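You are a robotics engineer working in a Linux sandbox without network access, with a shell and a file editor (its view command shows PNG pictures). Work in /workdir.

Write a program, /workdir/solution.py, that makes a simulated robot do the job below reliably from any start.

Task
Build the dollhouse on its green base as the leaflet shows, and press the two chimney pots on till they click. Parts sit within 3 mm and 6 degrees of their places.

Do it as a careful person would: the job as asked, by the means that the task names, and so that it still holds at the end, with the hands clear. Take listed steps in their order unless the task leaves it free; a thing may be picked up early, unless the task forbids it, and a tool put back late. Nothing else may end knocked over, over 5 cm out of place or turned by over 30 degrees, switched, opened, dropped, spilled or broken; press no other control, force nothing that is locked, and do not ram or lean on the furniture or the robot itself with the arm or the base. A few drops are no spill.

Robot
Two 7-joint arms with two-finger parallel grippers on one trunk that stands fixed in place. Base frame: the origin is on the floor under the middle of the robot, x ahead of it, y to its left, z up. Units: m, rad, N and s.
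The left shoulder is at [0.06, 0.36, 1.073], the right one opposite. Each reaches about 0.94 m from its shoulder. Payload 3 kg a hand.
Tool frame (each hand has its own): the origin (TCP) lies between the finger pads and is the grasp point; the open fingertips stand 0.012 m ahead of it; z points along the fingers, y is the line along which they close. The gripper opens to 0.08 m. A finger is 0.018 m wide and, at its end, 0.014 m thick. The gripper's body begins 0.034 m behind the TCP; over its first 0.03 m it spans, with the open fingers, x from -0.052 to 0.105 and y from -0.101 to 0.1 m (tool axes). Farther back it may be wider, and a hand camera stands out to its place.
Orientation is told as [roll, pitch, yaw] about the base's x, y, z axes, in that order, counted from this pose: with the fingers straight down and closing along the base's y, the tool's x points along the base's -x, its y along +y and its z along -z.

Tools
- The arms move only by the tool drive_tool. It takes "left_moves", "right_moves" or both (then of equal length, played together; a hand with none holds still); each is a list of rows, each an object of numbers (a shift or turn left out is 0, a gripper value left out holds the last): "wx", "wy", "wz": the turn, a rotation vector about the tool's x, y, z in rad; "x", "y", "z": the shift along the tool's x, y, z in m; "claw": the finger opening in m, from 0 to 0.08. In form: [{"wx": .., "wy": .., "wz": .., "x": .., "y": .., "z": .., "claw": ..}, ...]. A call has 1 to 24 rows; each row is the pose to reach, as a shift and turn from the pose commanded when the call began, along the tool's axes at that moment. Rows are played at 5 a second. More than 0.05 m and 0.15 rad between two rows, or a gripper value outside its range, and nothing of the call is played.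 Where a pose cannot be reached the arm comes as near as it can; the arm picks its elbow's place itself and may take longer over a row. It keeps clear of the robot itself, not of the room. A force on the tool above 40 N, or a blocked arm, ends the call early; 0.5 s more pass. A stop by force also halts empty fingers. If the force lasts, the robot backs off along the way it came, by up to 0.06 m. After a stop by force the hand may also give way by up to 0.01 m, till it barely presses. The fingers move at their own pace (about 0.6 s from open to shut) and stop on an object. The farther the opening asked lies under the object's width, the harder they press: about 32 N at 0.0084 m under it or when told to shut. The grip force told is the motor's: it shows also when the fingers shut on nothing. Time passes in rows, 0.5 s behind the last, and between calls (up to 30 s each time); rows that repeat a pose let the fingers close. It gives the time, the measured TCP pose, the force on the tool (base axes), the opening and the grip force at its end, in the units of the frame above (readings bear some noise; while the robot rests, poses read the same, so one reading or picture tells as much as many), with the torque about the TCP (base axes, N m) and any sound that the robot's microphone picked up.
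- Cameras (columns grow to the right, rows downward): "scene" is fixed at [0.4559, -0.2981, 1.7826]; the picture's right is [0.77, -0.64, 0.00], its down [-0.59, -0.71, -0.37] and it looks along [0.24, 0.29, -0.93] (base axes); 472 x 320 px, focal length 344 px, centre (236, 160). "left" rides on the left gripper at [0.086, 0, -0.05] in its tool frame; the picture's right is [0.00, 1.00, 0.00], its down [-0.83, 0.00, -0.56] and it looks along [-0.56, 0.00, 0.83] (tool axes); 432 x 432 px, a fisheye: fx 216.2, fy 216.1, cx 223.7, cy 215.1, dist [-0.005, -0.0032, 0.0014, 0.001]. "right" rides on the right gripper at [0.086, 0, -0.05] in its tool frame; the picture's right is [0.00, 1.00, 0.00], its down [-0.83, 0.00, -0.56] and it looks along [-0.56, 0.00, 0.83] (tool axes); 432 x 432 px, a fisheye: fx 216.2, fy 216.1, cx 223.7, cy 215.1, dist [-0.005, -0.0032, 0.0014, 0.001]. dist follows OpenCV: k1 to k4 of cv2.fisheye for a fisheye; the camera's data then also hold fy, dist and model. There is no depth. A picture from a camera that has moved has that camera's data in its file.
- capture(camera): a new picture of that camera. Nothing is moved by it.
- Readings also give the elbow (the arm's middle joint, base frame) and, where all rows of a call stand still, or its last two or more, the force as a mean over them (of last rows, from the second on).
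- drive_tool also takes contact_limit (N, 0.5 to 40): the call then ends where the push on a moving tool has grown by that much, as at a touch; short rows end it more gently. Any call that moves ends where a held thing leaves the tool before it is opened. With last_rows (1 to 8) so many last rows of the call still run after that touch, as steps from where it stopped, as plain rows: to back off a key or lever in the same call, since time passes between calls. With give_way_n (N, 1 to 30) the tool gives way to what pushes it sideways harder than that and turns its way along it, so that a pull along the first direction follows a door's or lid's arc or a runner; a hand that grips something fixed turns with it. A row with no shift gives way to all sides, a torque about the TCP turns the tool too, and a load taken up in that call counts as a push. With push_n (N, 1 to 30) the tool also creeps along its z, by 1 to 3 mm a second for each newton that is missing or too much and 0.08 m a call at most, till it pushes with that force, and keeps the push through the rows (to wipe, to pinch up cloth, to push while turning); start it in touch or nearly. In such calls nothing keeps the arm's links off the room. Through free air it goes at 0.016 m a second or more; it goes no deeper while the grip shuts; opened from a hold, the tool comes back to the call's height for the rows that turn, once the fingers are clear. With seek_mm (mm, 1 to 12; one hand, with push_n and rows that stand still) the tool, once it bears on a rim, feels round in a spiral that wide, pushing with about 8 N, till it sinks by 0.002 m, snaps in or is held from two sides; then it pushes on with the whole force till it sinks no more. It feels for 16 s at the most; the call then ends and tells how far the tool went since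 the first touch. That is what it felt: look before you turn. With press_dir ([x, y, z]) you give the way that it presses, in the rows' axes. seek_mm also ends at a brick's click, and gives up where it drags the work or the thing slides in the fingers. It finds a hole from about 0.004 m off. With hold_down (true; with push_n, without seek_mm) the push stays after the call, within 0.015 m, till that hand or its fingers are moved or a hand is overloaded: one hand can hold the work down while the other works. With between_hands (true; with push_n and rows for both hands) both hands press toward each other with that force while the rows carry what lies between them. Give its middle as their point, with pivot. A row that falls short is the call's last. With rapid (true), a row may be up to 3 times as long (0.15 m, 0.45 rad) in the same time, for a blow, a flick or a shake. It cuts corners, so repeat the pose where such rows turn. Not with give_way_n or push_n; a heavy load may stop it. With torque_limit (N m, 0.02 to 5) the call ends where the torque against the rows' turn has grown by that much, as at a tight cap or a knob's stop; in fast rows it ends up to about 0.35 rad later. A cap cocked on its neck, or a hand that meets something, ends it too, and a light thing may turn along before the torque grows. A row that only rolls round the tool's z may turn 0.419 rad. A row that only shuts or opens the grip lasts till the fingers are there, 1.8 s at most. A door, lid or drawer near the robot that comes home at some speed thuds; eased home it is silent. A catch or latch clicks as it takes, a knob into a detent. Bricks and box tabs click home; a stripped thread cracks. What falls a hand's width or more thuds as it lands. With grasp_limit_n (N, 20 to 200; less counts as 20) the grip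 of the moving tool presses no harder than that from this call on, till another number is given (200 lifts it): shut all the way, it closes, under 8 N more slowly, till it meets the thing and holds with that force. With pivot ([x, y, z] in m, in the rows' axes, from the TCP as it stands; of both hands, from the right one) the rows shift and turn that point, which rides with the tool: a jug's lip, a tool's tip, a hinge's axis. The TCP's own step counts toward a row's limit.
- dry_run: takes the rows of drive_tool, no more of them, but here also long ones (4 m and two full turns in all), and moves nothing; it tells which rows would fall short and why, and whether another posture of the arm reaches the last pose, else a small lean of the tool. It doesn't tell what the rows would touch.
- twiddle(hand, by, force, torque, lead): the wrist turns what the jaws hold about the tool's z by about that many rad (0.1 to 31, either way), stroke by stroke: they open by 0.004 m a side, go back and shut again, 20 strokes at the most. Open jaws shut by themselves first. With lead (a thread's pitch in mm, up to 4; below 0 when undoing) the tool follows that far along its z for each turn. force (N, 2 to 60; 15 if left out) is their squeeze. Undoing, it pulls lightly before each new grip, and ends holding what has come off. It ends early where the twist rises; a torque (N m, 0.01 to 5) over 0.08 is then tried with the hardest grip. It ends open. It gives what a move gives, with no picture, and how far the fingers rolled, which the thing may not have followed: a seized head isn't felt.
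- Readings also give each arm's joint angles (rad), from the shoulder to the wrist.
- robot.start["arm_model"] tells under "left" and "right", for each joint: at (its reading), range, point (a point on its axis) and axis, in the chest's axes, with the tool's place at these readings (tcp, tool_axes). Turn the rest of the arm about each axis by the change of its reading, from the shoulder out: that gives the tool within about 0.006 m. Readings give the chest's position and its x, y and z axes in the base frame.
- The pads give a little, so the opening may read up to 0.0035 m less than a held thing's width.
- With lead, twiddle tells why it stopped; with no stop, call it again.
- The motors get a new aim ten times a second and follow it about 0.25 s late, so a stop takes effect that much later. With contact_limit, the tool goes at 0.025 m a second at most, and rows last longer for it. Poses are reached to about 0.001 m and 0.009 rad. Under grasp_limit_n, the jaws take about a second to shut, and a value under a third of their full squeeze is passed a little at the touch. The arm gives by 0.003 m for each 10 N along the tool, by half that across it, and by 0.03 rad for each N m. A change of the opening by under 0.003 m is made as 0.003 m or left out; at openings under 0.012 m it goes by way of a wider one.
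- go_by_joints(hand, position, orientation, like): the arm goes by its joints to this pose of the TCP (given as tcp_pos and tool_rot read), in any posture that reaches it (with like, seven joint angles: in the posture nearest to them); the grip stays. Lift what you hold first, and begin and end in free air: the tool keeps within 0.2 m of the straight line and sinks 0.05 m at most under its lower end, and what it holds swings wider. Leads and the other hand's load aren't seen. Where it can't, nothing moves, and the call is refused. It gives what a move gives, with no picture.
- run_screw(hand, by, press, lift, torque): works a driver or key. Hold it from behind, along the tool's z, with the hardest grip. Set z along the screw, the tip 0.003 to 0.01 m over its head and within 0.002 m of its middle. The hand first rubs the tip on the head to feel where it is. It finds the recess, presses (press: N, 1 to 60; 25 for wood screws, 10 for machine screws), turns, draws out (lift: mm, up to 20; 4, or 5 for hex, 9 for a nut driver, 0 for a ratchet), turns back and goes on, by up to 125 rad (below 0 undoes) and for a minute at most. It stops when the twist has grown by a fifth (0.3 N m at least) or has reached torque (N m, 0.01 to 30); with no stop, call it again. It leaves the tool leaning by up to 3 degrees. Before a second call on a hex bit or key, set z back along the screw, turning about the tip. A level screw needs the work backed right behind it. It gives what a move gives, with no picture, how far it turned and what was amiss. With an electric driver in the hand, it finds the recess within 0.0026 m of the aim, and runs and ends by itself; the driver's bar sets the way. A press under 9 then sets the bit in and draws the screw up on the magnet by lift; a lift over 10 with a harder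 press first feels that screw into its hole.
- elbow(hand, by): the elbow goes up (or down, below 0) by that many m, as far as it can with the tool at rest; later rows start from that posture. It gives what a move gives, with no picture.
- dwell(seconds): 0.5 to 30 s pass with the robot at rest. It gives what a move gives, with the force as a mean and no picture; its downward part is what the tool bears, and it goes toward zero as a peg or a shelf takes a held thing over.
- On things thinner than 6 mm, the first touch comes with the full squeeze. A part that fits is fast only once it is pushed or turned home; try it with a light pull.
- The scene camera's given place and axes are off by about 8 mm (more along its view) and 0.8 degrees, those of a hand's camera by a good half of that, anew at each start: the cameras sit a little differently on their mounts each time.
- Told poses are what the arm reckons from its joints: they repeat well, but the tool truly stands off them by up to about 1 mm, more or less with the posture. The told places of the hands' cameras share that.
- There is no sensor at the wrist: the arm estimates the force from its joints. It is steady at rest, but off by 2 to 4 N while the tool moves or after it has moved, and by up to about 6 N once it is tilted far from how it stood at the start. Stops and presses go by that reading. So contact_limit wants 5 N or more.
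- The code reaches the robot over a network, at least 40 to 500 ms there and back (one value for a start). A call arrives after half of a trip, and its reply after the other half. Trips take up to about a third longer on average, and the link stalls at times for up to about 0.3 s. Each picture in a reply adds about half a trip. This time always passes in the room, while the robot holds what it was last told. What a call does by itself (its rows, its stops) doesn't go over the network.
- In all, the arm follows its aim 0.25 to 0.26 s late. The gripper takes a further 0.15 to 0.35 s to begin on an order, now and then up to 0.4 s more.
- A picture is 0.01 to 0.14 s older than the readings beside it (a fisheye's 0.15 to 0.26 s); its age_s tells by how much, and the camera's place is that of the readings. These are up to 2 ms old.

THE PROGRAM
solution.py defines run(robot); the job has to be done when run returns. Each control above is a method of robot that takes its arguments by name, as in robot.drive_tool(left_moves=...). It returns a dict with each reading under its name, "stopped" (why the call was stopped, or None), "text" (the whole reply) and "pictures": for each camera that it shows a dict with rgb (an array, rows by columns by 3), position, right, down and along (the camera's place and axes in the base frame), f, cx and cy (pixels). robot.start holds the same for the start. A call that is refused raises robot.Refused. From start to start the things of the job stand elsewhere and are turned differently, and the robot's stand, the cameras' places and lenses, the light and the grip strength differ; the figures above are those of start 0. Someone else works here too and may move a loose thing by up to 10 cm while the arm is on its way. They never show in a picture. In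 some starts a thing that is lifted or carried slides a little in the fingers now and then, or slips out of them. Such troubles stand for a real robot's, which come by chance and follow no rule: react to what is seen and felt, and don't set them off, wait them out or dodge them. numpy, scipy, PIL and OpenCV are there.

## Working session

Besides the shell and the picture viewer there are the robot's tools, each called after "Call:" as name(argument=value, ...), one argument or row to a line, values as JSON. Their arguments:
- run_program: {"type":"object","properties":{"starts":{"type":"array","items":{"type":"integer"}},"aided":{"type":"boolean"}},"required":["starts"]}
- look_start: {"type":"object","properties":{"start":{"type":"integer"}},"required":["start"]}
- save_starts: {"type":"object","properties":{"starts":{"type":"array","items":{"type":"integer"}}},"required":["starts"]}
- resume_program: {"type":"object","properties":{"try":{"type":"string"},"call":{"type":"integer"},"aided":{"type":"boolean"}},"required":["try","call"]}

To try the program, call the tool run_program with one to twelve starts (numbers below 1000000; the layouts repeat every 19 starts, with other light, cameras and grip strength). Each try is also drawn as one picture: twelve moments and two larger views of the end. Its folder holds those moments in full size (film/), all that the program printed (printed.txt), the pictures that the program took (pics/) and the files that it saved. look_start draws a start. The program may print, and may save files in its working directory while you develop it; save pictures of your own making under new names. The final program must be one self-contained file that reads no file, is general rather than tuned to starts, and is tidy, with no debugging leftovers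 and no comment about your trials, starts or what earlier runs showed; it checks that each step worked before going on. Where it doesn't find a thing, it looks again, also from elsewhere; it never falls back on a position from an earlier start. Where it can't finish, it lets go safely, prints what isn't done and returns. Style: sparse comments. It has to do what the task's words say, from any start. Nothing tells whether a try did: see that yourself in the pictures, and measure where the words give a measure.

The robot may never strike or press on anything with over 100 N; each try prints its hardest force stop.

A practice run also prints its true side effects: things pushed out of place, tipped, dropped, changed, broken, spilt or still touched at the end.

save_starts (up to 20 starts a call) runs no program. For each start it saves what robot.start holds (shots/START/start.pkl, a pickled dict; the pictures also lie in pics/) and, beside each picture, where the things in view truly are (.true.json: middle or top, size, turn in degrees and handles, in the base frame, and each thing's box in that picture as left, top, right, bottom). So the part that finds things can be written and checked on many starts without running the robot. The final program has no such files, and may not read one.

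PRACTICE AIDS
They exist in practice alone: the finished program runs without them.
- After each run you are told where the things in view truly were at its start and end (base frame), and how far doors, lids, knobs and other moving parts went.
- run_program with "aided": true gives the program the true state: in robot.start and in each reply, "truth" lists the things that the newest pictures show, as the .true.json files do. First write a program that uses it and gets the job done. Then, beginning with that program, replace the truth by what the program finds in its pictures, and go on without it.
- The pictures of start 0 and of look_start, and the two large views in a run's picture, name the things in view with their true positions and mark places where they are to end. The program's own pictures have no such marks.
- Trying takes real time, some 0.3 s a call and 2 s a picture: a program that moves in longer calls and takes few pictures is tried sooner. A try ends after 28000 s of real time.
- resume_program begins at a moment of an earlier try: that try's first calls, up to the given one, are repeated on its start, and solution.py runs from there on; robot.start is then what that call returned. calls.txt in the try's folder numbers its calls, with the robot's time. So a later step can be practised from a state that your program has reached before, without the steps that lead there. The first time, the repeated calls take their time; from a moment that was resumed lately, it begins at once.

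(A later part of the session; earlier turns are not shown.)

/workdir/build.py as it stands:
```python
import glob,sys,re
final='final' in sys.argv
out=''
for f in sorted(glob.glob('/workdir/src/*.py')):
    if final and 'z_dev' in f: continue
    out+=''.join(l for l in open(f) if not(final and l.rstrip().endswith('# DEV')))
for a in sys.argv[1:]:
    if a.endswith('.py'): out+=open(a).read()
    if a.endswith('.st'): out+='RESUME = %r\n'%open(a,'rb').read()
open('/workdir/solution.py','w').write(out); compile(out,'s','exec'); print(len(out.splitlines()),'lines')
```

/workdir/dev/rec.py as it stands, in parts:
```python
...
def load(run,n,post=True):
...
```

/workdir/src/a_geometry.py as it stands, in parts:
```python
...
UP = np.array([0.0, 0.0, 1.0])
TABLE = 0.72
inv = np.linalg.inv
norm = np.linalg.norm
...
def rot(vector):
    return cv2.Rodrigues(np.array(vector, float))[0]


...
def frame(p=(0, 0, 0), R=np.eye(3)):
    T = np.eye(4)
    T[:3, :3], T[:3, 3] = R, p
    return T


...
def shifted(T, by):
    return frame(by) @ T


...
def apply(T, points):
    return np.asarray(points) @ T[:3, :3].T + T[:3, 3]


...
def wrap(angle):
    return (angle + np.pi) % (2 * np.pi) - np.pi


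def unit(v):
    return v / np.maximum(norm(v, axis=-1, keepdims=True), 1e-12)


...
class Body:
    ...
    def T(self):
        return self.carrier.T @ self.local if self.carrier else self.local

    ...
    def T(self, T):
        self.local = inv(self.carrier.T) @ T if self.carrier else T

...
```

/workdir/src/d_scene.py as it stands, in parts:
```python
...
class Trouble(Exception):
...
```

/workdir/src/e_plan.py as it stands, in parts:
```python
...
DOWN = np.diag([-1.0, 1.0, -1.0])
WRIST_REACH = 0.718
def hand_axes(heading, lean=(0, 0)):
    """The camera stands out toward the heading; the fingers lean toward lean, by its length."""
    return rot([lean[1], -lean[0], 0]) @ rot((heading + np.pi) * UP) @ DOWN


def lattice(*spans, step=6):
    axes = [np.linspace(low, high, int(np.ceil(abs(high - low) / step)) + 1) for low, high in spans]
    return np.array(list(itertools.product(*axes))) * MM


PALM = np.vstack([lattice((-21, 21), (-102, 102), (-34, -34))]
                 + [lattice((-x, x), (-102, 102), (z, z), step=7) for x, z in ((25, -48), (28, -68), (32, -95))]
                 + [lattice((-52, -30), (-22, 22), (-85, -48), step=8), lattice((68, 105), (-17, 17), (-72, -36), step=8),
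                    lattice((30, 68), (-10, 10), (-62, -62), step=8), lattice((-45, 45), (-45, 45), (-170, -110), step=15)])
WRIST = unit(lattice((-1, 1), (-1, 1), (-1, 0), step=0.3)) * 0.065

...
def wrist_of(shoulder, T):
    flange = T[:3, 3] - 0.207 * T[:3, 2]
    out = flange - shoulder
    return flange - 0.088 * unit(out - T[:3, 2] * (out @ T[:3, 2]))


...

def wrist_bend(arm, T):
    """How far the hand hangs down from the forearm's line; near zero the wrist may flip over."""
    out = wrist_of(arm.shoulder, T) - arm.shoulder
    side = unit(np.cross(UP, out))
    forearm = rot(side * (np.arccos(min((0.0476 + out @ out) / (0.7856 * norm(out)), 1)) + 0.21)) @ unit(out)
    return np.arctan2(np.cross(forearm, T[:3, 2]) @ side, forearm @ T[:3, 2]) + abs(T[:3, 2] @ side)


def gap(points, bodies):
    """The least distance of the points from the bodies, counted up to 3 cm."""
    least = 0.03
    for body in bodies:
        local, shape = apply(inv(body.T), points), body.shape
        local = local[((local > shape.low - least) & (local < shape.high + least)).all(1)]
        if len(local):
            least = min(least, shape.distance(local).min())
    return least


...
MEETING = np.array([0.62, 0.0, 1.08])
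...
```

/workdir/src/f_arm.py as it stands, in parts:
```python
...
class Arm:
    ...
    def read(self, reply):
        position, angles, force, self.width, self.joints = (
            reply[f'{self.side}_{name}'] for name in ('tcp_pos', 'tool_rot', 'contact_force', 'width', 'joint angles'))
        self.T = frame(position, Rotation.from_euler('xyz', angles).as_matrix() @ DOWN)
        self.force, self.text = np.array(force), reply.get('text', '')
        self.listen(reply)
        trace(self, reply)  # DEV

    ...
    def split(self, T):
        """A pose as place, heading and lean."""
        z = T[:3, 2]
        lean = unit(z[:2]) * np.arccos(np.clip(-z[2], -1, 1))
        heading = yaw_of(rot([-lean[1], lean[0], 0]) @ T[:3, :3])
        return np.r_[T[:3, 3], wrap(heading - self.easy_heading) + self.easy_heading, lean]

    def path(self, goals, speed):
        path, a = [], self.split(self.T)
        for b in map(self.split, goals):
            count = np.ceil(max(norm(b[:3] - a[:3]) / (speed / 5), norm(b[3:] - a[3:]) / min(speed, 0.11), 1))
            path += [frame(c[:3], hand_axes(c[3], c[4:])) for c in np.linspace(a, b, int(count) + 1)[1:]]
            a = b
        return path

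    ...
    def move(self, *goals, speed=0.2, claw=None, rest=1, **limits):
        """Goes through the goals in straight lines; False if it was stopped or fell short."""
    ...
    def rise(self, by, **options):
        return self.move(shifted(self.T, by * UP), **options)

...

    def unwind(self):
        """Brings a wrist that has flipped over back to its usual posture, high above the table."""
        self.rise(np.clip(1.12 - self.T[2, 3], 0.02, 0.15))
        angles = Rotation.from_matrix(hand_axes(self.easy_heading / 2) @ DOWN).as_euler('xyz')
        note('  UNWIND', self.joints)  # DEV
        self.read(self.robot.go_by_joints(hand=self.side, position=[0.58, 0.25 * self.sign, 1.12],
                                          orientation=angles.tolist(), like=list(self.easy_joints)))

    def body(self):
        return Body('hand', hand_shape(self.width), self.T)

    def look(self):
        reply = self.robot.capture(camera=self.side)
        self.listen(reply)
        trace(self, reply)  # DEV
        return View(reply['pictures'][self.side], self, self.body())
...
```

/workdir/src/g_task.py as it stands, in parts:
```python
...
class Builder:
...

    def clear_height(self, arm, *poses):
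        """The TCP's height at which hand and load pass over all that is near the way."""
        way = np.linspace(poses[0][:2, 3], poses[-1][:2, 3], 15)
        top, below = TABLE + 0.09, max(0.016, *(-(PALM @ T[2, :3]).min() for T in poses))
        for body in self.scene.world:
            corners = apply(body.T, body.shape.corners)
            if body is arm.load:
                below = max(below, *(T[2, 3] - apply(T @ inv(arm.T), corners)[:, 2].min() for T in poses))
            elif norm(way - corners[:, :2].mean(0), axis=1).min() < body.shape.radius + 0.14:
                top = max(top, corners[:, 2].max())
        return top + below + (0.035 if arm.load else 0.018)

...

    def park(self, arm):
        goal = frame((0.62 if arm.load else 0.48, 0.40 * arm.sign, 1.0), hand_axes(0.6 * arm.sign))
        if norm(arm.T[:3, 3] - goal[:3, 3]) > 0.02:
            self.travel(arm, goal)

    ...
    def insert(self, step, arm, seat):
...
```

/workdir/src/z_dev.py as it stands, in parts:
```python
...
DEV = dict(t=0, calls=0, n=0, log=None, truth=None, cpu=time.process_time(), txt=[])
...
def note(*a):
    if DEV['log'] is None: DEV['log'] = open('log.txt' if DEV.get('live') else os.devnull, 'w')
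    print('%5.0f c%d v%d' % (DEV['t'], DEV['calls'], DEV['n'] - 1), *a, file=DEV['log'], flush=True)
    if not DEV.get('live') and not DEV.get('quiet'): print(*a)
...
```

View /workdir/v/a.png

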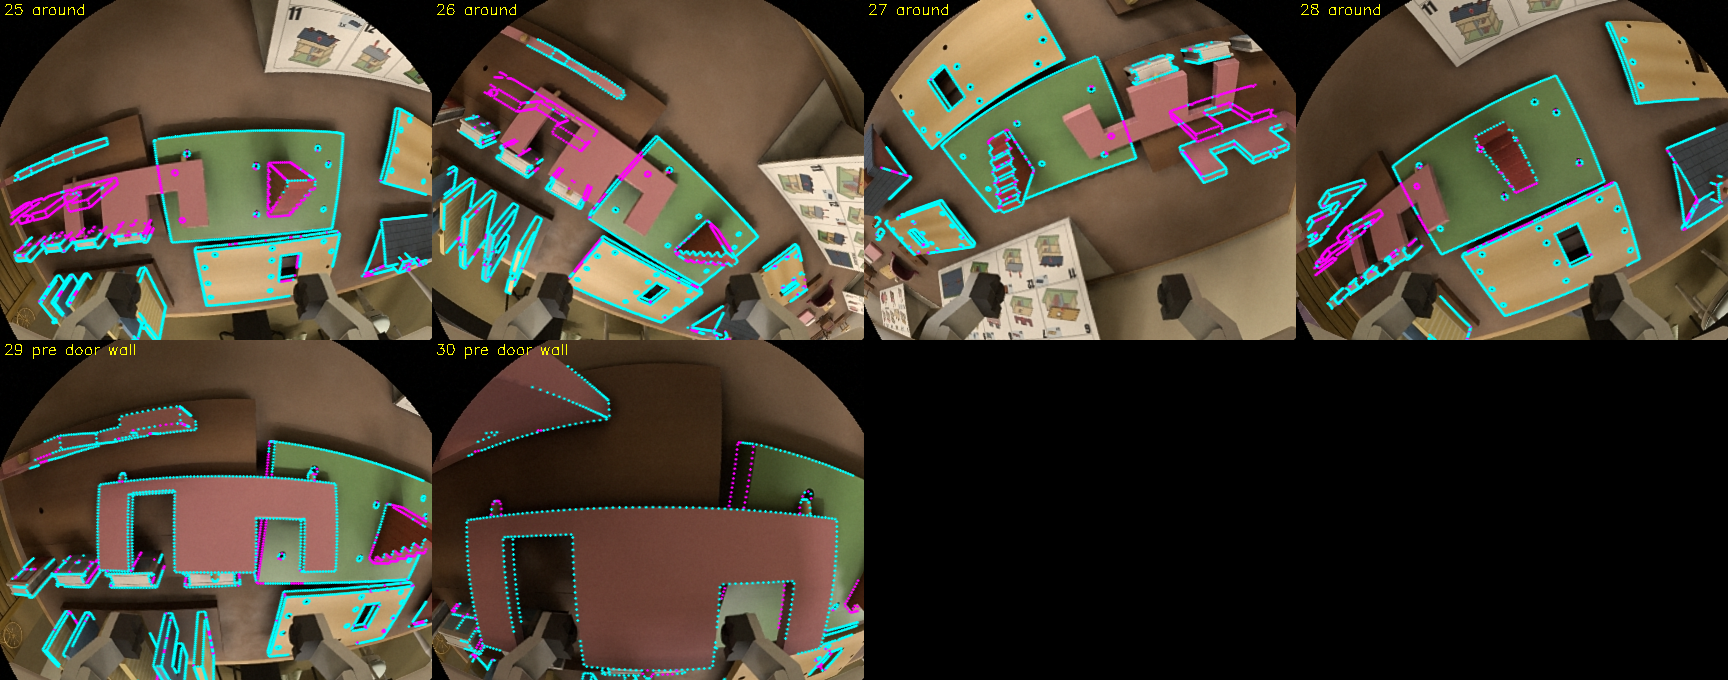

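```bash
cd /workdir; cat > dev/ed.py <<'E'
def sub(p,*pairs):
    p='/workdir/src/'+p if '/' not in p else p
    s=open(p).read()
    for a,b in zip(pairs[::2],pairs[1::2]):
        assert s.count(a)==1,(p,a,s.count(a)); s=s.replace(a,b)
    open(p,'w').write(s)
def between(p,a,b,new):
    p='/workdir/src/'+p if '/' not in p else p
    s=open(p).read(); i=s.index(a); j=s.index(b,i+1) if b else len(s); open(p,'w').write(s[:i]+new+s[j:])
E
python - <<'E'
import sys; sys.path.insert(0,'dev')
from ed import *
between('e_plan.py','def wrist_bend','def gap(','''def within_reach(arm, T):
    """The pose, drawn in toward the shoulder if the arm is too short for it."""
    out = wrist_of(arm.shoulder, T) - arm.shoulder
    excess = norm(out[:2]) - np.sqrt(WRIST_REACH ** 2 - out[2] ** 2)
    return shifted(T, -max(excess, 0) * unit(out * [1, 1, 0]))


def forearm_of(out):
    """The forearm's line with the elbow up, for a wrist that stands so far out from the shoulder."""
    side = unit(np.array([-out[1], out[0], 0]))
    return rot(side * (np.arccos(min((0.0476 + out @ out) / (0.7856 * norm(out)), 1)) + 0.21)) @ unit(out), side


def wrist_bend(arm, T):
    """How far the hand hangs down from the forearm's line; near zero the wrist may flip over."""
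    forearm, side = forearm_of(wrist_of(arm.shoulder, T) - arm.shoulder)
    return np.arctan2(np.cross(forearm, T[:3, 2]) @ side, forearm @ T[:3, 2]) + abs(T[:3, 2] @ side)


def wrist_angles(arm, T):
    """The three joints of the wrist with the elbow up, the last counted from its easy heading."""
    z, out = T[:3, 2], wrist_of(arm.shoulder, T) - arm.shoulder
    for _ in range(3):
        forearm, side = forearm_of(out)
        across = unit(forearm - z * (forearm @ z))
        out = T[:3, 3] - 0.207 * z - 0.088 * across - arm.shoulder
    heading = arm.split(T)[3] - np.arctan2(out[1], out[0])
    twist = heading + wrap(np.arctan2(-across @ -T[:3, 1], across @ T[:3, 0]) - heading)
    return np.arctan2(z @ side, z @ np.cross(side, forearm)), np.arccos(forearm @ z), twist - arm.easy_heading


''')
sub('f_arm.py','path += [frame(c[:3], hand_axes(c[3], c[4:])) for c in np.linspace(a, b, int(count) + 1)[1:]]',
 'path += [within_reach(self, frame(c[:3], hand_axes(c[3], c[4:]))) for c in np.linspace(a, b, int(count) + 1)[1:]]')
between('g_task.py','    def clear_height','    def park(','''    def clear_height(self, arm, T):
        """The TCP's height at which hand and load, turned as in pose T, pass over all that is near."""
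        points, margin = apply(T, HULL), 0.032 if arm.load else 0.022
        if arm.load:
            points = np.vstack([points, apply(T @ inv(arm.T) @ arm.load.T, arm.load.shape.points)])
        lift = TABLE + 0.105 - points[:, 2].min()
        for body in self.scene.world:
            corners = apply(body.T, body.shape.corners)
            near = ((points > corners.min(0) - 0.035) & (points < corners.max(0) + 0.035))[:, :2].all(1)
            if body is not arm.load and near.any():
                lift = max(lift, corners[:, 2].max() + margin - points[near, 2].min())
        return T[2, 3] + lift

    def route(self, arm, goal):
        """Straight up, across no higher than need be, and straight down."""
        way = [arm.T] + arm.path([frame((*goal[:2, 3], arm.T[2, 3]), goal[:3, :3])], 0.17)
        need = np.pad([self.clear_height(arm, T) for T in way], 1, 'edge')
        need = np.maximum.reduce([need[:-2], need[1:-1], need[2:], np.linspace(arm.T[2, 3], goal[2, 3], len(way))])
        need = np.minimum(np.maximum.accumulate(need), np.maximum.accumulate(need[::-1])[::-1])
        way = [shifted(T, (z - T[2, 3]) * UP) for T, z in zip(way, need)]
        return way[:1] + way + way[-1:] + [goal]

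    def travel(self, arm, goal, claw=None):
        for _ in range(3):
            arrived = arm.move(*self.route(arm, goal), claw=claw, rest=2)
            if not arrived and not arm.short:
                raise Trouble(f'the {arm.side} hand met something on its way')
            if arrived and abs(arm.joints[4]) < 2.4:
                return
            arm.unwind()
        raise Trouble(f'the {arm.side} hand cannot reach its place')

''')
sub('e_plan.py','WRIST = unit(',"HULL = np.vstack([PALM[::5], lattice((-9, 9), (-54, 54), (12, 12), step=18)])\nWRIST = unit(")
between('f_arm.py','    def unwind','    def body','''    def unwind(self):
        """Brings the arm back to its usual posture, high above the table."""
        note('  UNWIND', self.joints)  # DEV
        self.rise(np.clip(1.1 - self.T[2, 3], 0.02, 0.15))
        for x, turn in ((0.6, 0), (0.66, 0), (0.55, 0.9), (0.66, -0.9)):
            goal = frame((x, 0.28 * self.sign, 1.1), hand_axes(self.easy_heading / 2 + turn))
            if abs(self.joints[4]) < 1.9 and self.move(goal):
                return
            with contextlib.suppress(self.robot.Refused):
                angles = Rotation.from_matrix(goal[:3, :3] @ DOWN).as_euler('xyz')
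                self.read(self.robot.go_by_joints(hand=self.side, position=goal[:3, 3].tolist(),
                                                  orientation=angles.tolist(), like=list(self.easy_joints)))
                note('  BY JOINTS', x, self.joints)  # DEV

''')
E
cat > dev/test_stuck.py <<'E'
def TEST(b):
    R, L = b.right, b.left
    R.easy_joints = [0.276, -0.171, 0.098, 2.344, 0.021, 0.969, 0.36]
    R.unwind(); print(R.joints, R.split(R.T).round(2))
    b.park(R); rng = np.random.default_rng(1)
    for arm in (L, R):
        n = 0
        while n < 14:
            Q = Rotation.random(None, rng).as_matrix(); T = frame(MEETING, Q)
            if Q[:, 2] @ unit(np.array([0.3, -0.7 * arm.sign, -0.65])) < 0.6: continue
            w = wrist_angles(arm, T)
            if abs(w[2]) > 3.0 or w[1] < 0.3: continue
            n += 1
            arm.move(frame(MEETING, hand_axes(arm.easy_heading / 2))); ok = arm.move(T)
            print(arm.side, ok, 'z', Q[:, 2].round(1), 'model', np.round(w, 2), 'real', np.round(np.array(arm.joints) - [0, 0, 0, 0, 0, 0, -0.785], 2))
        arm.move(frame(MEETING, hand_axes(arm.easy_heading / 2))); b.park(arm)
E
python build.py dev/test_stuck.py
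```

```text
1738 lines
```

Call:
resume_program(
  try="020_start300",
  call=63,
)

```text
start 300: the program ran to its end; ended at 464 s after 82 calls; force stops 0; side effects: none; picture: runs/023_start300/film.png
truly, at the start (base frame, m): house base middle [0.806, -0.026, 0.729], turned -83.0 degrees; staircase middle [0.865, -0.42, 0.764], turned -82.0 degrees; door wall middle [0.862, 0.302, 0.769], turned -92.0 degrees; toy door middle [0.804, 0.407, 0.756], turned -92.0 degrees; toy window middle [0.801, 0.339, 0.746], turned -92.0 degrees; side wall middle [0.623, 0.399, 0.769], turned 25.0 degrees; inner wall middle [0.639, 0.365, 0.769], turned 25.0 degrees; side wall middle [0.655, 0.331, 0.769], turned 25.0 degrees; house floor middle [0.634, -0.029, 0.742], turned -88.0 degrees; window wall middle [0.912, 0.3, 0.769], turned -92.0 degrees; toy window middle [0.798, 0.271, 0.746], turned -92.0 degrees; toy window middle [0.795, 0.203, 0.746], turned -92.0 degrees; side wall middle [0.671, 0.296, 0.769], turned 25.0 degrees; inner wall middle [0.687, 0.262, 0.769], turned 25.0 degrees; side wall middle [0.703, 0.227, 0.769], turned 25.0 degrees; house floor middle [0.834, -0.27, 0.742], turned -87.0 degrees
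truly, at the end (base frame, m): house base middle [0.806, -0.026, 0.729], turned -83.0 degrees; staircase middle [0.864, -0.421, 0.764], turned -82.0 degrees; door wall middle [0.862, 0.302, 0.769], turned -92.0 degrees; toy door middle [0.804, 0.407, 0.756], turned -92.0 degrees; toy window middle [0.801, 0.339, 0.746], turned -92.0 degrees; side wall middle [0.623, 0.399, 0.769], turned 25.0 degrees; inner wall middle [0.639, 0.365, 0.769], turned 25.0 degrees; side wall middle [0.655, 0.331, 0.769], turned 25.0 degrees; house floor middle [0.634, -0.029, 0.742], turned -88.0 degrees; window wall middle [0.912, 0.3, 0.769], turned -92.0 degrees; toy window middle [0.798, 0.271, 0.746], turned -92.0 degrees; toy window middle [0.795, 0.203, 0.746], turned -92.0 degrees; side wall middle [0.671, 0.296, 0.769], turned 25.0 degrees; inner wall middle [0.687, 0.262, 0.769], turned 25.0 degrees; side wall middle [0.703, 0.227, 0.769], turned 25.0 degrees; house floor middle [0.834, -0.27, 0.742], turned -87.0 degrees
 1.43  0.84  1.57  0.31]
left True z [ 0.5 -0.8 -0.4] model [-2.14  0.46 -2.25] real [ 1.33  0.19 -0.81  2.09  2.08  0.55 -2.54]
left True z [ 0.6  0.  -0.8] model [0.63 0.58 1.86] real [ 1.91  0.85 -1.49  1.97  0.82  0.66  0.46]
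left True z [ 0.7 -0.6 -0.2] model [-2.86  0.55 -0.48] real [ 1.6   0.26 -1.06  2.14  2.79  0.62 -0.67]
left True z [-0.3 -0.7 -0.7] model [-0.83  1.27 -0.17] real [ 1.03  0.5  -0.83  1.62  1.14  1.49 -0.75]
left True z [-0.3 -0.9 -0.2] model [-1.34  1.53 -1.55] real [ 0.72  0.53 -0.56  1.69  1.54  1.72 -2.02]
left True z [-0.  -0.7 -0.7] model [-1.    0.93  1.82] real [ 1.36  0.44 -1.09  1.86  1.33  1.21  1.25]
left True z [-0.3 -0.3 -0.9] model [-0.45  1.42  1.19] real [ 1.14  0.68 -1.02  1.38  0.96  1.68  0.51]
left True z [ 0.6 -0.8 -0.3] model [-2.34  0.45  1.31] real [ 1.55  0.25 -1.04  2.11  2.27  0.58  1.09]
left False z [ 0.8 -0.6  0. ] model [-3.02  0.85 -0.53] real [ 1.96  0.9  -1.5   2.19  2.86  0.76 -0.27]
left True z [ 0.1 -0.  -1. ] model [0.01 1.09 1.88] real [ 1.59  1.19 -1.71  1.58  1.23  1.61  0.81]
right True z [ 0.4  0.9 -0.1] model [ 2.14  0.88 -0.66] real [ 2.33 -1.62 -1.66  1.99 -1.93  0.08  2.66]
right True z [-0.3  0.6 -0.7] model [0.81 1.25 1.74] real [ 2.51 -1.44 -1.41  1.66 -0.83  1.25 -1.56]
right True z [ 0.1  0.7 -0.7] model [ 0.99  0.81 -2.14] real [ 2.39 -0.72 -1.74  2.   -0.09  0.53  2.05]
right True z [ 0.1  0.6 -0.8] model [0.87 0.72 2.18] real [ 2.38 -1.36 -1.45  1.92 -1.17  0.94 -1.72]
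right True z [-0.5  0.5 -0.7] model [0.71 1.56 0.05] real [ 2.65 -1.19 -1.62  1.41 -0.44  1.45 -0.17]
right False z [ 0.8  0.5 -0.2] model [3.11 0.41 0.4 ] real [ 2.31 -1.72 -1.45  2.21 -2.62  0.91  2.86]
right True z [-0.1  0.3 -1. ] model [0.33 1.1  2.44] real [ 2.65 -1.41 -1.3   1.58 -1.22  1.59 -2.41]
right False z [0.5 0.9 0.1] model [ 2.43  1.02 -0.36] real [ 2.33 -1.73 -1.58  1.96 -2.49  0.15  2.86]
right True z [0.2 1.  0.1] model [2.08 1.27 0.27] real [ 2.3  -1.72 -1.57  2.22 -0.21 -0.03 -0.01]
right True z [-0.5  0.5 -0.7] model [0.66 1.67 2.15] real [ 2.73 -1.28 -1.55  1.27 -0.55  1.62 -2.27]
right False z [0.7 0.7 0.1] model [ 2.85  1.01 -0.34] real [ 2.66 -0.54 -2.    2.3   0.05 -0.58  1.  ]
right True z [ 0.9  0.2 -0.4] model [-2.36  0.33 -2.61] real [ 2.53 -0.38 -1.88  2.1  -2.2   0.57  1.42]
right True z [ 0.2  0.7 -0.7] model [1.13 0.69 1.49] real [ 2.32 -1.15 -1.59  2.02 -0.92  0.56 -0.93]
right True z [-0.3  0.5 -0.8] model [ 0.58  1.32 -1.29] real [ 2.67 -0.75 -1.93  1.58 -0.13  1.2   0.95]
```

```bash
cd /workdir; ls; wc -l src/*.py; cat src/e_plan.py
```

```text
build.py
dev
mont.py
pics
runs
shots
solution.py
src
start0
up.py
v
  167 src/a_geometry.py
   82 src/b_parts.py
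  278 src/c_vision.py
  109 src/d_scene.py
   95 src/d_stray.py
  326 src/e_plan.py
  114 src/f_arm.py
  506 src/g_task.py
   45 src/z_dev.py
 1722 total
# ---------------------------------------------------------------- planning

DOWN = np.diag([-1.0, 1.0, -1.0])
WRIST_REACH = 0.718


def hand_axes(heading, lean=(0, 0)):
    """The camera stands out toward the heading; the fingers lean toward lean, by its length."""
    return rot([lean[1], -lean[0], 0]) @ rot((heading + np.pi) * UP) @ DOWN


def lattice(*spans, step=6):
    axes = [np.linspace(low, high, int(np.ceil(abs(high - low) / step)) + 1) for low, high in spans]
    return np.array(list(itertools.product(*axes))) * MM


PALM = np.vstack([lattice((-21, 21), (-102, 102), (-34, -34))]
                 + [lattice((-x, x), (-102, 102), (z, z), step=7) for x, z in ((25, -48), (28, -68), (32, -95))]
                 + [lattice((-52, -30), (-22, 22), (-85, -48), step=8), lattice((68, 105), (-17, 17), (-72, -36), step=8),
                    lattice((30, 68), (-10, 10), (-62, -62), step=8), lattice((-45, 45), (-45, 45), (-170, -110), step=15)])
HULL = np.vstack([PALM[::5], lattice((-9, 9), (-54, 54), (12, 12), step=18)])
WRIST = unit(lattice((-1, 1), (-1, 1), (-1, 0), step=0.3)) * 0.065


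def finger_points(opening):
    one = np.vstack([lattice((-9, 9), (0, y), (z, z), step=5) for y, z in
                     ((14, 12), (14, 6), (14, 0), (14, -6), (17, -12), (21, -19), (24, -26))]) + [0, opening / 2, 0]
    return np.vstack([one, one * [1, -1, 1]])


def hand_shape(opening):
    """The fingers with a margin and the palm, to mask them in pictures."""
    outline = ((-0.3, 13.5), (16, 13.5), (27, -25), (27, -36), (-0.3, -36))
    return Shape([Solid('other', [(x, s * (opening / MM / 2 + y), z) for x in (-11, 11) for y, z in outline])
                  for s in SIDES] + [box('other', (-21, 21), (-102, 102), (-120, -34))])


def wrist_of(shoulder, T):
    flange = T[:3, 3] - 0.207 * T[:3, 2]
    out = flange - shoulder
    return flange - 0.088 * unit(out - T[:3, 2] * (out @ T[:3, 2]))


def stretch(arm, T):
    return norm(wrist_of(arm.shoulder, T) - arm.shoulder)


def within_reach(arm, T):
    """The pose, drawn in toward the shoulder if the arm is too short for it."""
    out = wrist_of(arm.shoulder, T) - arm.shoulder
    excess = norm(out[:2]) - np.sqrt(WRIST_REACH ** 2 - out[2] ** 2)
    return shifted(T, -max(excess, 0) * unit(out * [1, 1, 0]))


def forearm_of(out):
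    """The forearm's line with the elbow up, for a wrist that stands so far out from the shoulder."""
    side = unit(np.array([-out[1], out[0], 0]))
    return rot(side * (np.arccos(min((0.0476 + out @ out) / (0.7856 * norm(out)), 1)) + 0.21)) @ unit(out), side


def wrist_bend(arm, T):
    """How far the hand hangs down from the forearm's line; near zero the wrist may flip over."""
    forearm, side = forearm_of(wrist_of(arm.shoulder, T) - arm.shoulder)
    return np.arctan2(np.cross(forearm, T[:3, 2]) @ side, forearm @ T[:3, 2]) + abs(T[:3, 2] @ side)


def wrist_angles(arm, T):
    """The three joints of the wrist with the elbow up, the last counted from its easy heading."""
    z, out = T[:3, 2], wrist_of(arm.shoulder, T) - arm.shoulder
    for _ in range(3):
        forearm, side = forearm_of(out)
        across = unit(forearm - z * (forearm @ z))
        out = T[:3, 3] - 0.207 * z - 0.088 * across - arm.shoulder
    heading = arm.split(T)[3] - np.arctan2(out[1], out[0])
    twist = heading + wrap(np.arctan2(-across @ -T[:3, 1], across @ T[:3, 0]) - heading)
    return np.arctan2(z @ side, z @ np.cross(side, forearm)), np.arccos(forearm @ z), twist - arm.easy_heading


def gap(points, bodies):
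    """The least distance of the points from the bodies, counted up to 3 cm."""
    least = 0.03
    for body in bodies:
        local, shape = apply(inv(body.T), points), body.shape
        local = local[((local > shape.low - least) & (local < shape.high + least)).all(1)]
        if len(local):
            least = min(least, shape.distance(local).min())
    return least


def hand_gap(arm, T, opening, part, world):
    others = [b for b in world if b is not part]
    bulk = np.vstack([apply(T, PALM), wrist_of(arm.shoulder, T) + WRIST])
    fingers = apply(T, finger_points(opening))
    return min(gap(bulk, others) - 2 * MM, gap(fingers, others), fingers[:, 2].min() - TABLE, bulk[:, 2].min() - TABLE)


class Grasp:
    """A hand pose on a part, the part's width there and the play to come and go with (mm)."""

    def __init__(self, pose, width, play, cost, turn=0.0):
        self.pose, self.approach = pose, flat(*pose[:3, 3], turn) @ frame(R=pose[:3, :3])
        self.width, self.opening, self.cost = width * MM, min((width + play) * MM, 0.08), cost


def from_above(point, heading, lean, width, play, cost=0.0, turn=0.0):
    pose = frame(np.array(point) * MM, hand_axes(np.radians(heading), np.radians(lean)))
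    return Grasp(pose, width, play, cost + norm(np.radians(lean)) ** 2 * 4 + abs(turn) / 4, np.radians(turn))


@functools.lru_cache(None)
def grasps_for(shape):
    """The grasps with which a part can be set into the house."""
    leans = range(0, 65, 5)
    if shape is STAIRS:
        return [from_above((0, y, z), 90, (0, a), 26, 22 + abs(turn), k / 4, turn)
                for a in leans for turn in (0, -12, 12, -22, 22)
                for k, (y, z) in enumerate(((19, 50), (13, 42), (5, 33), (-4, 24), (-8, 30)))]
    if shape in (DOOR_WALL, WINDOW_WALL):
        return [from_above((0, 2, 60), 90, (0, a), 59, 14, abs(a - 20) / 30) for a in leans]
    if shape in (DOOR, WINDOW):
        return [from_above((0, 0, shape.high[2] / MM - 1), 90, (0, a), 44, 14, abs(a - 20) / 30) for a in range(0, 45, 3)]
    if shape in (SIDE_WALL, INNER_WALL):
        return [from_above((0, y, 61), 90, (0, a), 8, 14, abs(y + 8) / 20 + abs(a - 15) / 30)
                for a in leans for y in (-8, -16, -24, -32)]
    if shape is FLOOR:
        return ([from_above((27, -35.85, 11), 0, (-a, 0), 36.3, 13) for a in (0, 5, 10, 15, -5, -10, -15)]
                + [from_above((71, y, 12 if a else 11), 90, (0, a), 58, 13, 2) for y in (3, -4) for a in (0, 10, 20, 30)])
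    if shape is ROOF:
        return ([from_above((0, 0, 61.5), 90, (0, a), 60, 12, abs(a - 20) / 30) for a in leans[:8]]
                + [from_above((0, 0, 58), 180, (-a, 0), 8, 14, 3) for a in leans[:5]])
    return [from_above((0, 0, z), 0, (a, 0), 16, 20, abs(a - 20) / 30 + cost) for a in leans for z, cost in ((19, 0), (26, 4))]


def strain(arm, T):
    """A cost that grows as the arm straightens or its wrist nears a limit."""
    reach, heading = stretch(arm, T), arm.split(T)[3]
    out = T[:3, 3] - arm.shoulder
    twist = abs(heading - np.arctan2(out[1], out[0]) - arm.easy_heading)
    if reach > WRIST_REACH or twist > 2.4:
        return np.inf
    return (max(reach - 0.685, 0) / 0.012) ** 2 + 4 * max(twist - 1.9, 0) + 6 * max(0.3 - wrist_bend(arm, T), 0)


def tightness(room):
    return (max(0.006 - room, 0) / 0.002) ** 2 + 20 * (room < 0.5 * MM) if room > -1.5 * MM else np.inf


Plan = collections.namedtuple('Plan', 'cost grasp hold')
NO_PLAN = Plan(np.inf, None, None)


def cheapest(plans, extra, enough=1000):
    """The plan that is best once an extra cost is added, which is slow to reckon."""
    found = [NO_PLAN]
    for cost, grasp, hold in sorted(plans, key=lambda p: p[0]):
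        if cost >= min(p.cost for p in found) or len(found) > enough:
            break
        cost += extra(grasp, hold)
        found += [Plan(cost, grasp, hold)] * bool(cost < np.inf)
    return min(found, key=lambda p: p.cost)


def facing(arm, part, seat):
    """A round part's seat is turned so that a grasp's lean points away from the shoulder."""
    out = seat[:3, 3] - arm.shoulder
    return flat(*seat[:3, 3], np.arctan2(out[1], out[0])) if part is POT else seat


def holds_for(part):
    """Each grasp with its cost and its hand pose on the part, for each way round that the part may go."""
    spins = symmetries(part.shape)
    if part.shape is ROOF or not (part.stray or part.shape is POT):
        spins = spins[:1]
    return [(grasp.cost, grasp, spin @ grasp.approach) for grasp in grasps_for(part.shape) for spin in spins]


def plan_grasp(arm, part, goal, world):
    """The best grasp that is in reach and in the clear both at the part and where it is let go."""
    goal = facing(arm, part.shape, goal)

    def crowding(grasp, hold):
        return tightness(min(gap(apply(hold, PALM), [Body('', part.shape)]),
                             *(hand_gap(arm, T, grasp.opening, part, world) for T in (part.T @ hold, goal @ grasp.pose))))

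    return cheapest([(cost + strain(arm, part.T @ hold) + strain(arm, goal @ grasp.pose), grasp, hold)
                     for cost, grasp, hold in holds_for(part) if (part.T @ hold)[2, 2] < -0.4], crowding)


def outlook(arm, spot, eye):
    """A hand pose that shows the spot from about the eye's place."""
    out, heading = unit((spot - arm.shoulder) * [1, 1, 0]), arm.split(arm.T)[3]

    def option(back, turn, lean):
        T = arm.viewpoint(eye - back * out, turn, lean * out[:2])
        sight = unit(spot - eye + back * out) @ T[:3, :3] @ unit(np.array([-0.35, 0, 1]))
        return strain(arm, T) + 40 * back - 30 * sight + 12 * max(0.45 - wrist_bend(arm, T), 0) + abs(turn - heading) / 2, T

    return min(itertools.starmap(option, itertools.product(
        (0, 0.03, 0.06, 0.1, 0.15, 0.22, 0.3), arm.easy_heading + np.arange(-2.4, 2.5, 0.4), np.arange(0, 0.7, 0.15))),
        key=lambda o: o[0])[1]


def outline_gap(body, T, other):
    """The gap between the footprints of a body at pose T and another body."""
    corners = [apply(pose, [(x, y, 0) for x in (s.low[0], s.high[0]) for y in (s.low[1], s.high[1])])[:, :2]
               for pose, s in ((T, body.shape), (other.T, other.shape))]
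    a, b = (c @ np.hstack([T[:2, :2], other.T[:2, :2]]) for c in corners)
    return max((a.min(0) - b.max(0)).max(), (b.min(0) - a.max(0)).max())


def site_strain(left, right, T):
    """How far the arms have to stretch for the farthest steps with the base at T."""
    reaches = [stretch(left, T @ frame((0.048, 0.046, 0.104), hand_axes(np.pi / 2, (0, 0.5)))),
               stretch(left, T @ frame((0, 0.048, 0.078), hand_axes(np.pi / 2, (0, 0.5)))),
               stretch(left, T @ frame((0.091, -0.028, 0.08), hand_axes(np.pi / 2, (0, 0.5)))),
               stretch(right, T @ frame((0.027, -0.036, 0.1), hand_axes(0))) - 0.01,
               stretch(right, facing(right, POT, T @ frame((-0.068, 0, 0.25))) @ frame(R=hand_axes(0, (0.5, 0))))]
    return np.log(np.exp(np.array(reaches) / 0.005).sum()) * 0.005


def plan_site(left, right, base, world):
    """Poses that slide the base to where both arms reach all of the house and the floors stay free."""
    others = [b for b in world if not b.carrier and b is not base]
    palms = [apply(b.T @ grasps_for(FLOOR)[0].pose, PALM) for b in others if b.shape is FLOOR]
    palms = np.vstack([np.zeros((1, 3))] + [p[p[:, 2] < TABLE + 0.1] for p in palms])

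    def cost(T):
        room = min(outline_gap(base, T, b) for b in others)
        walls = [Body('', SIDE_WALL, T @ frame((x, -0.004, 0.018))) for x in (-0.091, 0, 0.091)]
        return (max(site_strain(left, right, T), 0.665) + 0.05 * norm(T[:2, 3] - base.T[:2, 3])
                + 0.02 * abs(wrap(yaw_of(T) - yaw_of(base.T))) + 3 * max(0.006 - room, 0)
                + 3 * max(0.009 - gap(palms, walls), 0) + max(-2.0 - yaw_of(T), 0))

    path, least = [base.T], cost(base.T)
    steps = [s for s in itertools.product((-2 * MM, 0, 2 * MM), (-2 * MM, 0, 2 * MM), (-0.015, 0, 0.015)) if any(s)]
    while True:
        T = path[-1]
        options = [flat(T[0, 3] + dx, T[1, 3] + dy, T[2, 3], yaw_of(T) + turn) for dx, dy, turn in steps]
        costs = [cost(option) for option in options]
        if min(costs) > least - 1e-5:
            return path
        path, least = path + [options[np.argmin(costs)]], min(costs)


# ---------------------------------------------------------------- turning a fallen part in two hands

MEETING = np.array([0.62, 0.0, 1.08])
TURNS = Rotation.random(4000, RANDOM).as_matrix()
# closing axis, width, and the places (xs, ys, zs) between pairs of faces
SHORT_PINCHES = [(0, 8, [0], (-37, -18, 18, 37), (8, 35, 62)), (2, 70, [0], (-15, 15), [35])]
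LONG_PINCHES = [(1, 8, (-80, -20, 20, 80), [0], (8, 62)), (0, 59, [0], [0], (46, 60)),
                (2, 70, (-18, 18), [0], [35]), (2, 30, [48], [0], [15])]
PINCHES = {
    SIDE_WALL: SHORT_PINCHES, INNER_WALL: SHORT_PINCHES, DOOR_WALL: LONG_PINCHES, WINDOW_WALL: LONG_PINCHES,
    WINDOW: [(0, 44, [0], [0], (3, 18, 33)), (1, 15, (-14, 0, 14), [0], (4, 32)), (2, 44, (-12, 12), [0], [18])],
    DOOR: [(0, 44, [0], [0], (5, 28, 51)), (1, 15, (-14, 0, 14), [0], (4, 28, 52)), (2, 64, (-12, 12), [0], [28])],
    STAIRS: [(0, 26, [0], (-18, 0, 22), [9]), (0, 26, [0], [22], (30, 52)), (1, 63, [0], [0], [3]),
             (2, 69, [0], [30], [34.5]), (2, 39.4, [0], [-7], [19.7])],
    FLOOR: [(2, 9, (-45, 0, 60), (-42, 42), [4.5]), (1, 36.3, [27], [-35.85], [4.5]), (1, 22.2, [27], [42.9], [4.5]),
            (0, 58, [71], [7], [4.5])],
    ROOF: [(0, 60, [0], [0], [55]), (1, 8, (-20, 0, 20), [0], [55]), (1, 22, (-68, 68), [0], [51])],
    POT: [(0, 16, [0], [0], (-1, 4, 12))],
}


@functools.lru_cache(None)
def pinches(shape, step, depths):
    """Grasps from all sides, with the fingers more or less deep."""
    grasps, part = [], [Body('', shape)]
    for axis, width, *places in PINCHES[shape]:
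        for point, side, angle, back in itertools.product(itertools.product(*places), SIDES, range(0, 360, step), depths):
            y = side * np.eye(3)[axis]
            z = rot(np.radians(angle) * y) @ np.roll(y, 1)
            pose = frame((point - back * z) * MM, np.column_stack([np.cross(y, z), y, z]))
            grasp = Grasp(pose, width, 16, back / 3 + 40 * norm(pose[:3, 3] - shape.middle))
            if gap(apply(pose, finger_points(grasp.width + 2 * MM)), part) > 0.8 * MM and gap(apply(pose, PALM), part) > 4 * MM:
                grasps.append((grasp.cost, grasp, pose))
    return grasps


def endings(arm, part, goal, world):
    """The best holds with which the arm could set the part at the goal."""
    goal = facing(arm, part.shape, goal)
    costs = {grasp: strain(arm, goal @ grasp.pose) + tightness(hand_gap(arm, goal @ grasp.pose, grasp.opening, part, world))
             for grasp in grasps_for(part.shape)}
    plans = [(cost + costs[grasp], grasp, hold) for cost, grasp, hold in holds_for(part)
             if costs[grasp] < 25 and np.allclose(grasp.approach, grasp.pose)]
    return sorted(plans, key=lambda p: p[0])[:400 if part.shape is POT else 30]


def hands_gap(A, opening_a, B, opening_b):
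    (fingers_a, palm_a), (fingers_b, palm_b) = ((apply(T, finger_points(opening)), apply(T, PALM))
                                                for T, opening in ((A, opening_a), (B, opening_b)))
    return min(cKDTree(a).query(b, distance_upper_bound=0.03)[0].min() - margin for a, b, margin in (
        (fingers_a, fingers_b, 2 * MM), (fingers_a, palm_b, 7 * MM), (palm_a, fingers_b, 7 * MM), (palm_a, palm_b, 14 * MM)))


def meetings(giver, held, taker, hold):
    """Poses of the part for a hand-over with their costs, the best first."""
    hands = ((giver, held), (taker, hold))
    askew = sum(1 - TURNS @ pose[:3, 2] @ unit(np.array([0.3, -0.7 * arm.sign, -0.65])) for arm, pose in hands)
    poses = [(askew[k], frame(MEETING, TURNS[k]) @ frame(-held[:3, 3])) for k in np.argsort(askew)[:60]]
    return sorted(((8 * cost + sum(strain(arm, T @ pose) for arm, pose in hands), T) for cost, T in poses), key=lambda m: m[0])


def plan_handover(giver, held, opening, taker, options, onward=lambda grasp, hold: 0):
    """The best of the taker's holds while the giver has its own."""
    def meeting(grasp, hold):
        room = hands_gap(held, opening, hold, grasp.opening) if held[:3, 2] @ hold[:3, 2] < 0.5 else 0
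        if room < 1.5 * MM:
            return np.inf
        return max(0.008 - room, 0) / MM + max(meetings(giver, held, taker, hold)[0][0] - 3, 0) + onward(grasp, hold)

    return cheapest(options, meeting, 4)


def plan_pinch(arm, part, world, onward):
    """The best way for the arm to take up a part as it lies."""
    def crowding(grasp, hold):
        room = min(hand_gap(arm, shifted(part.T @ hold, up * UP), grasp.opening, None, world) for up in (0, 0.012, 0.03))
        return np.inf if room < -0.5 * MM else tightness(room + 2 * MM) + onward(grasp, hold)

    return cheapest([(cost + strain(arm, part.T @ hold) + 6 * (1 + (part.T @ hold)[2, 2]), grasp, hold)
                     for cost, grasp, hold in pinches(part.shape, 15, (0, 5, 9)) if (part.T @ hold)[2, 2] < -0.5], crowding, 25)
```

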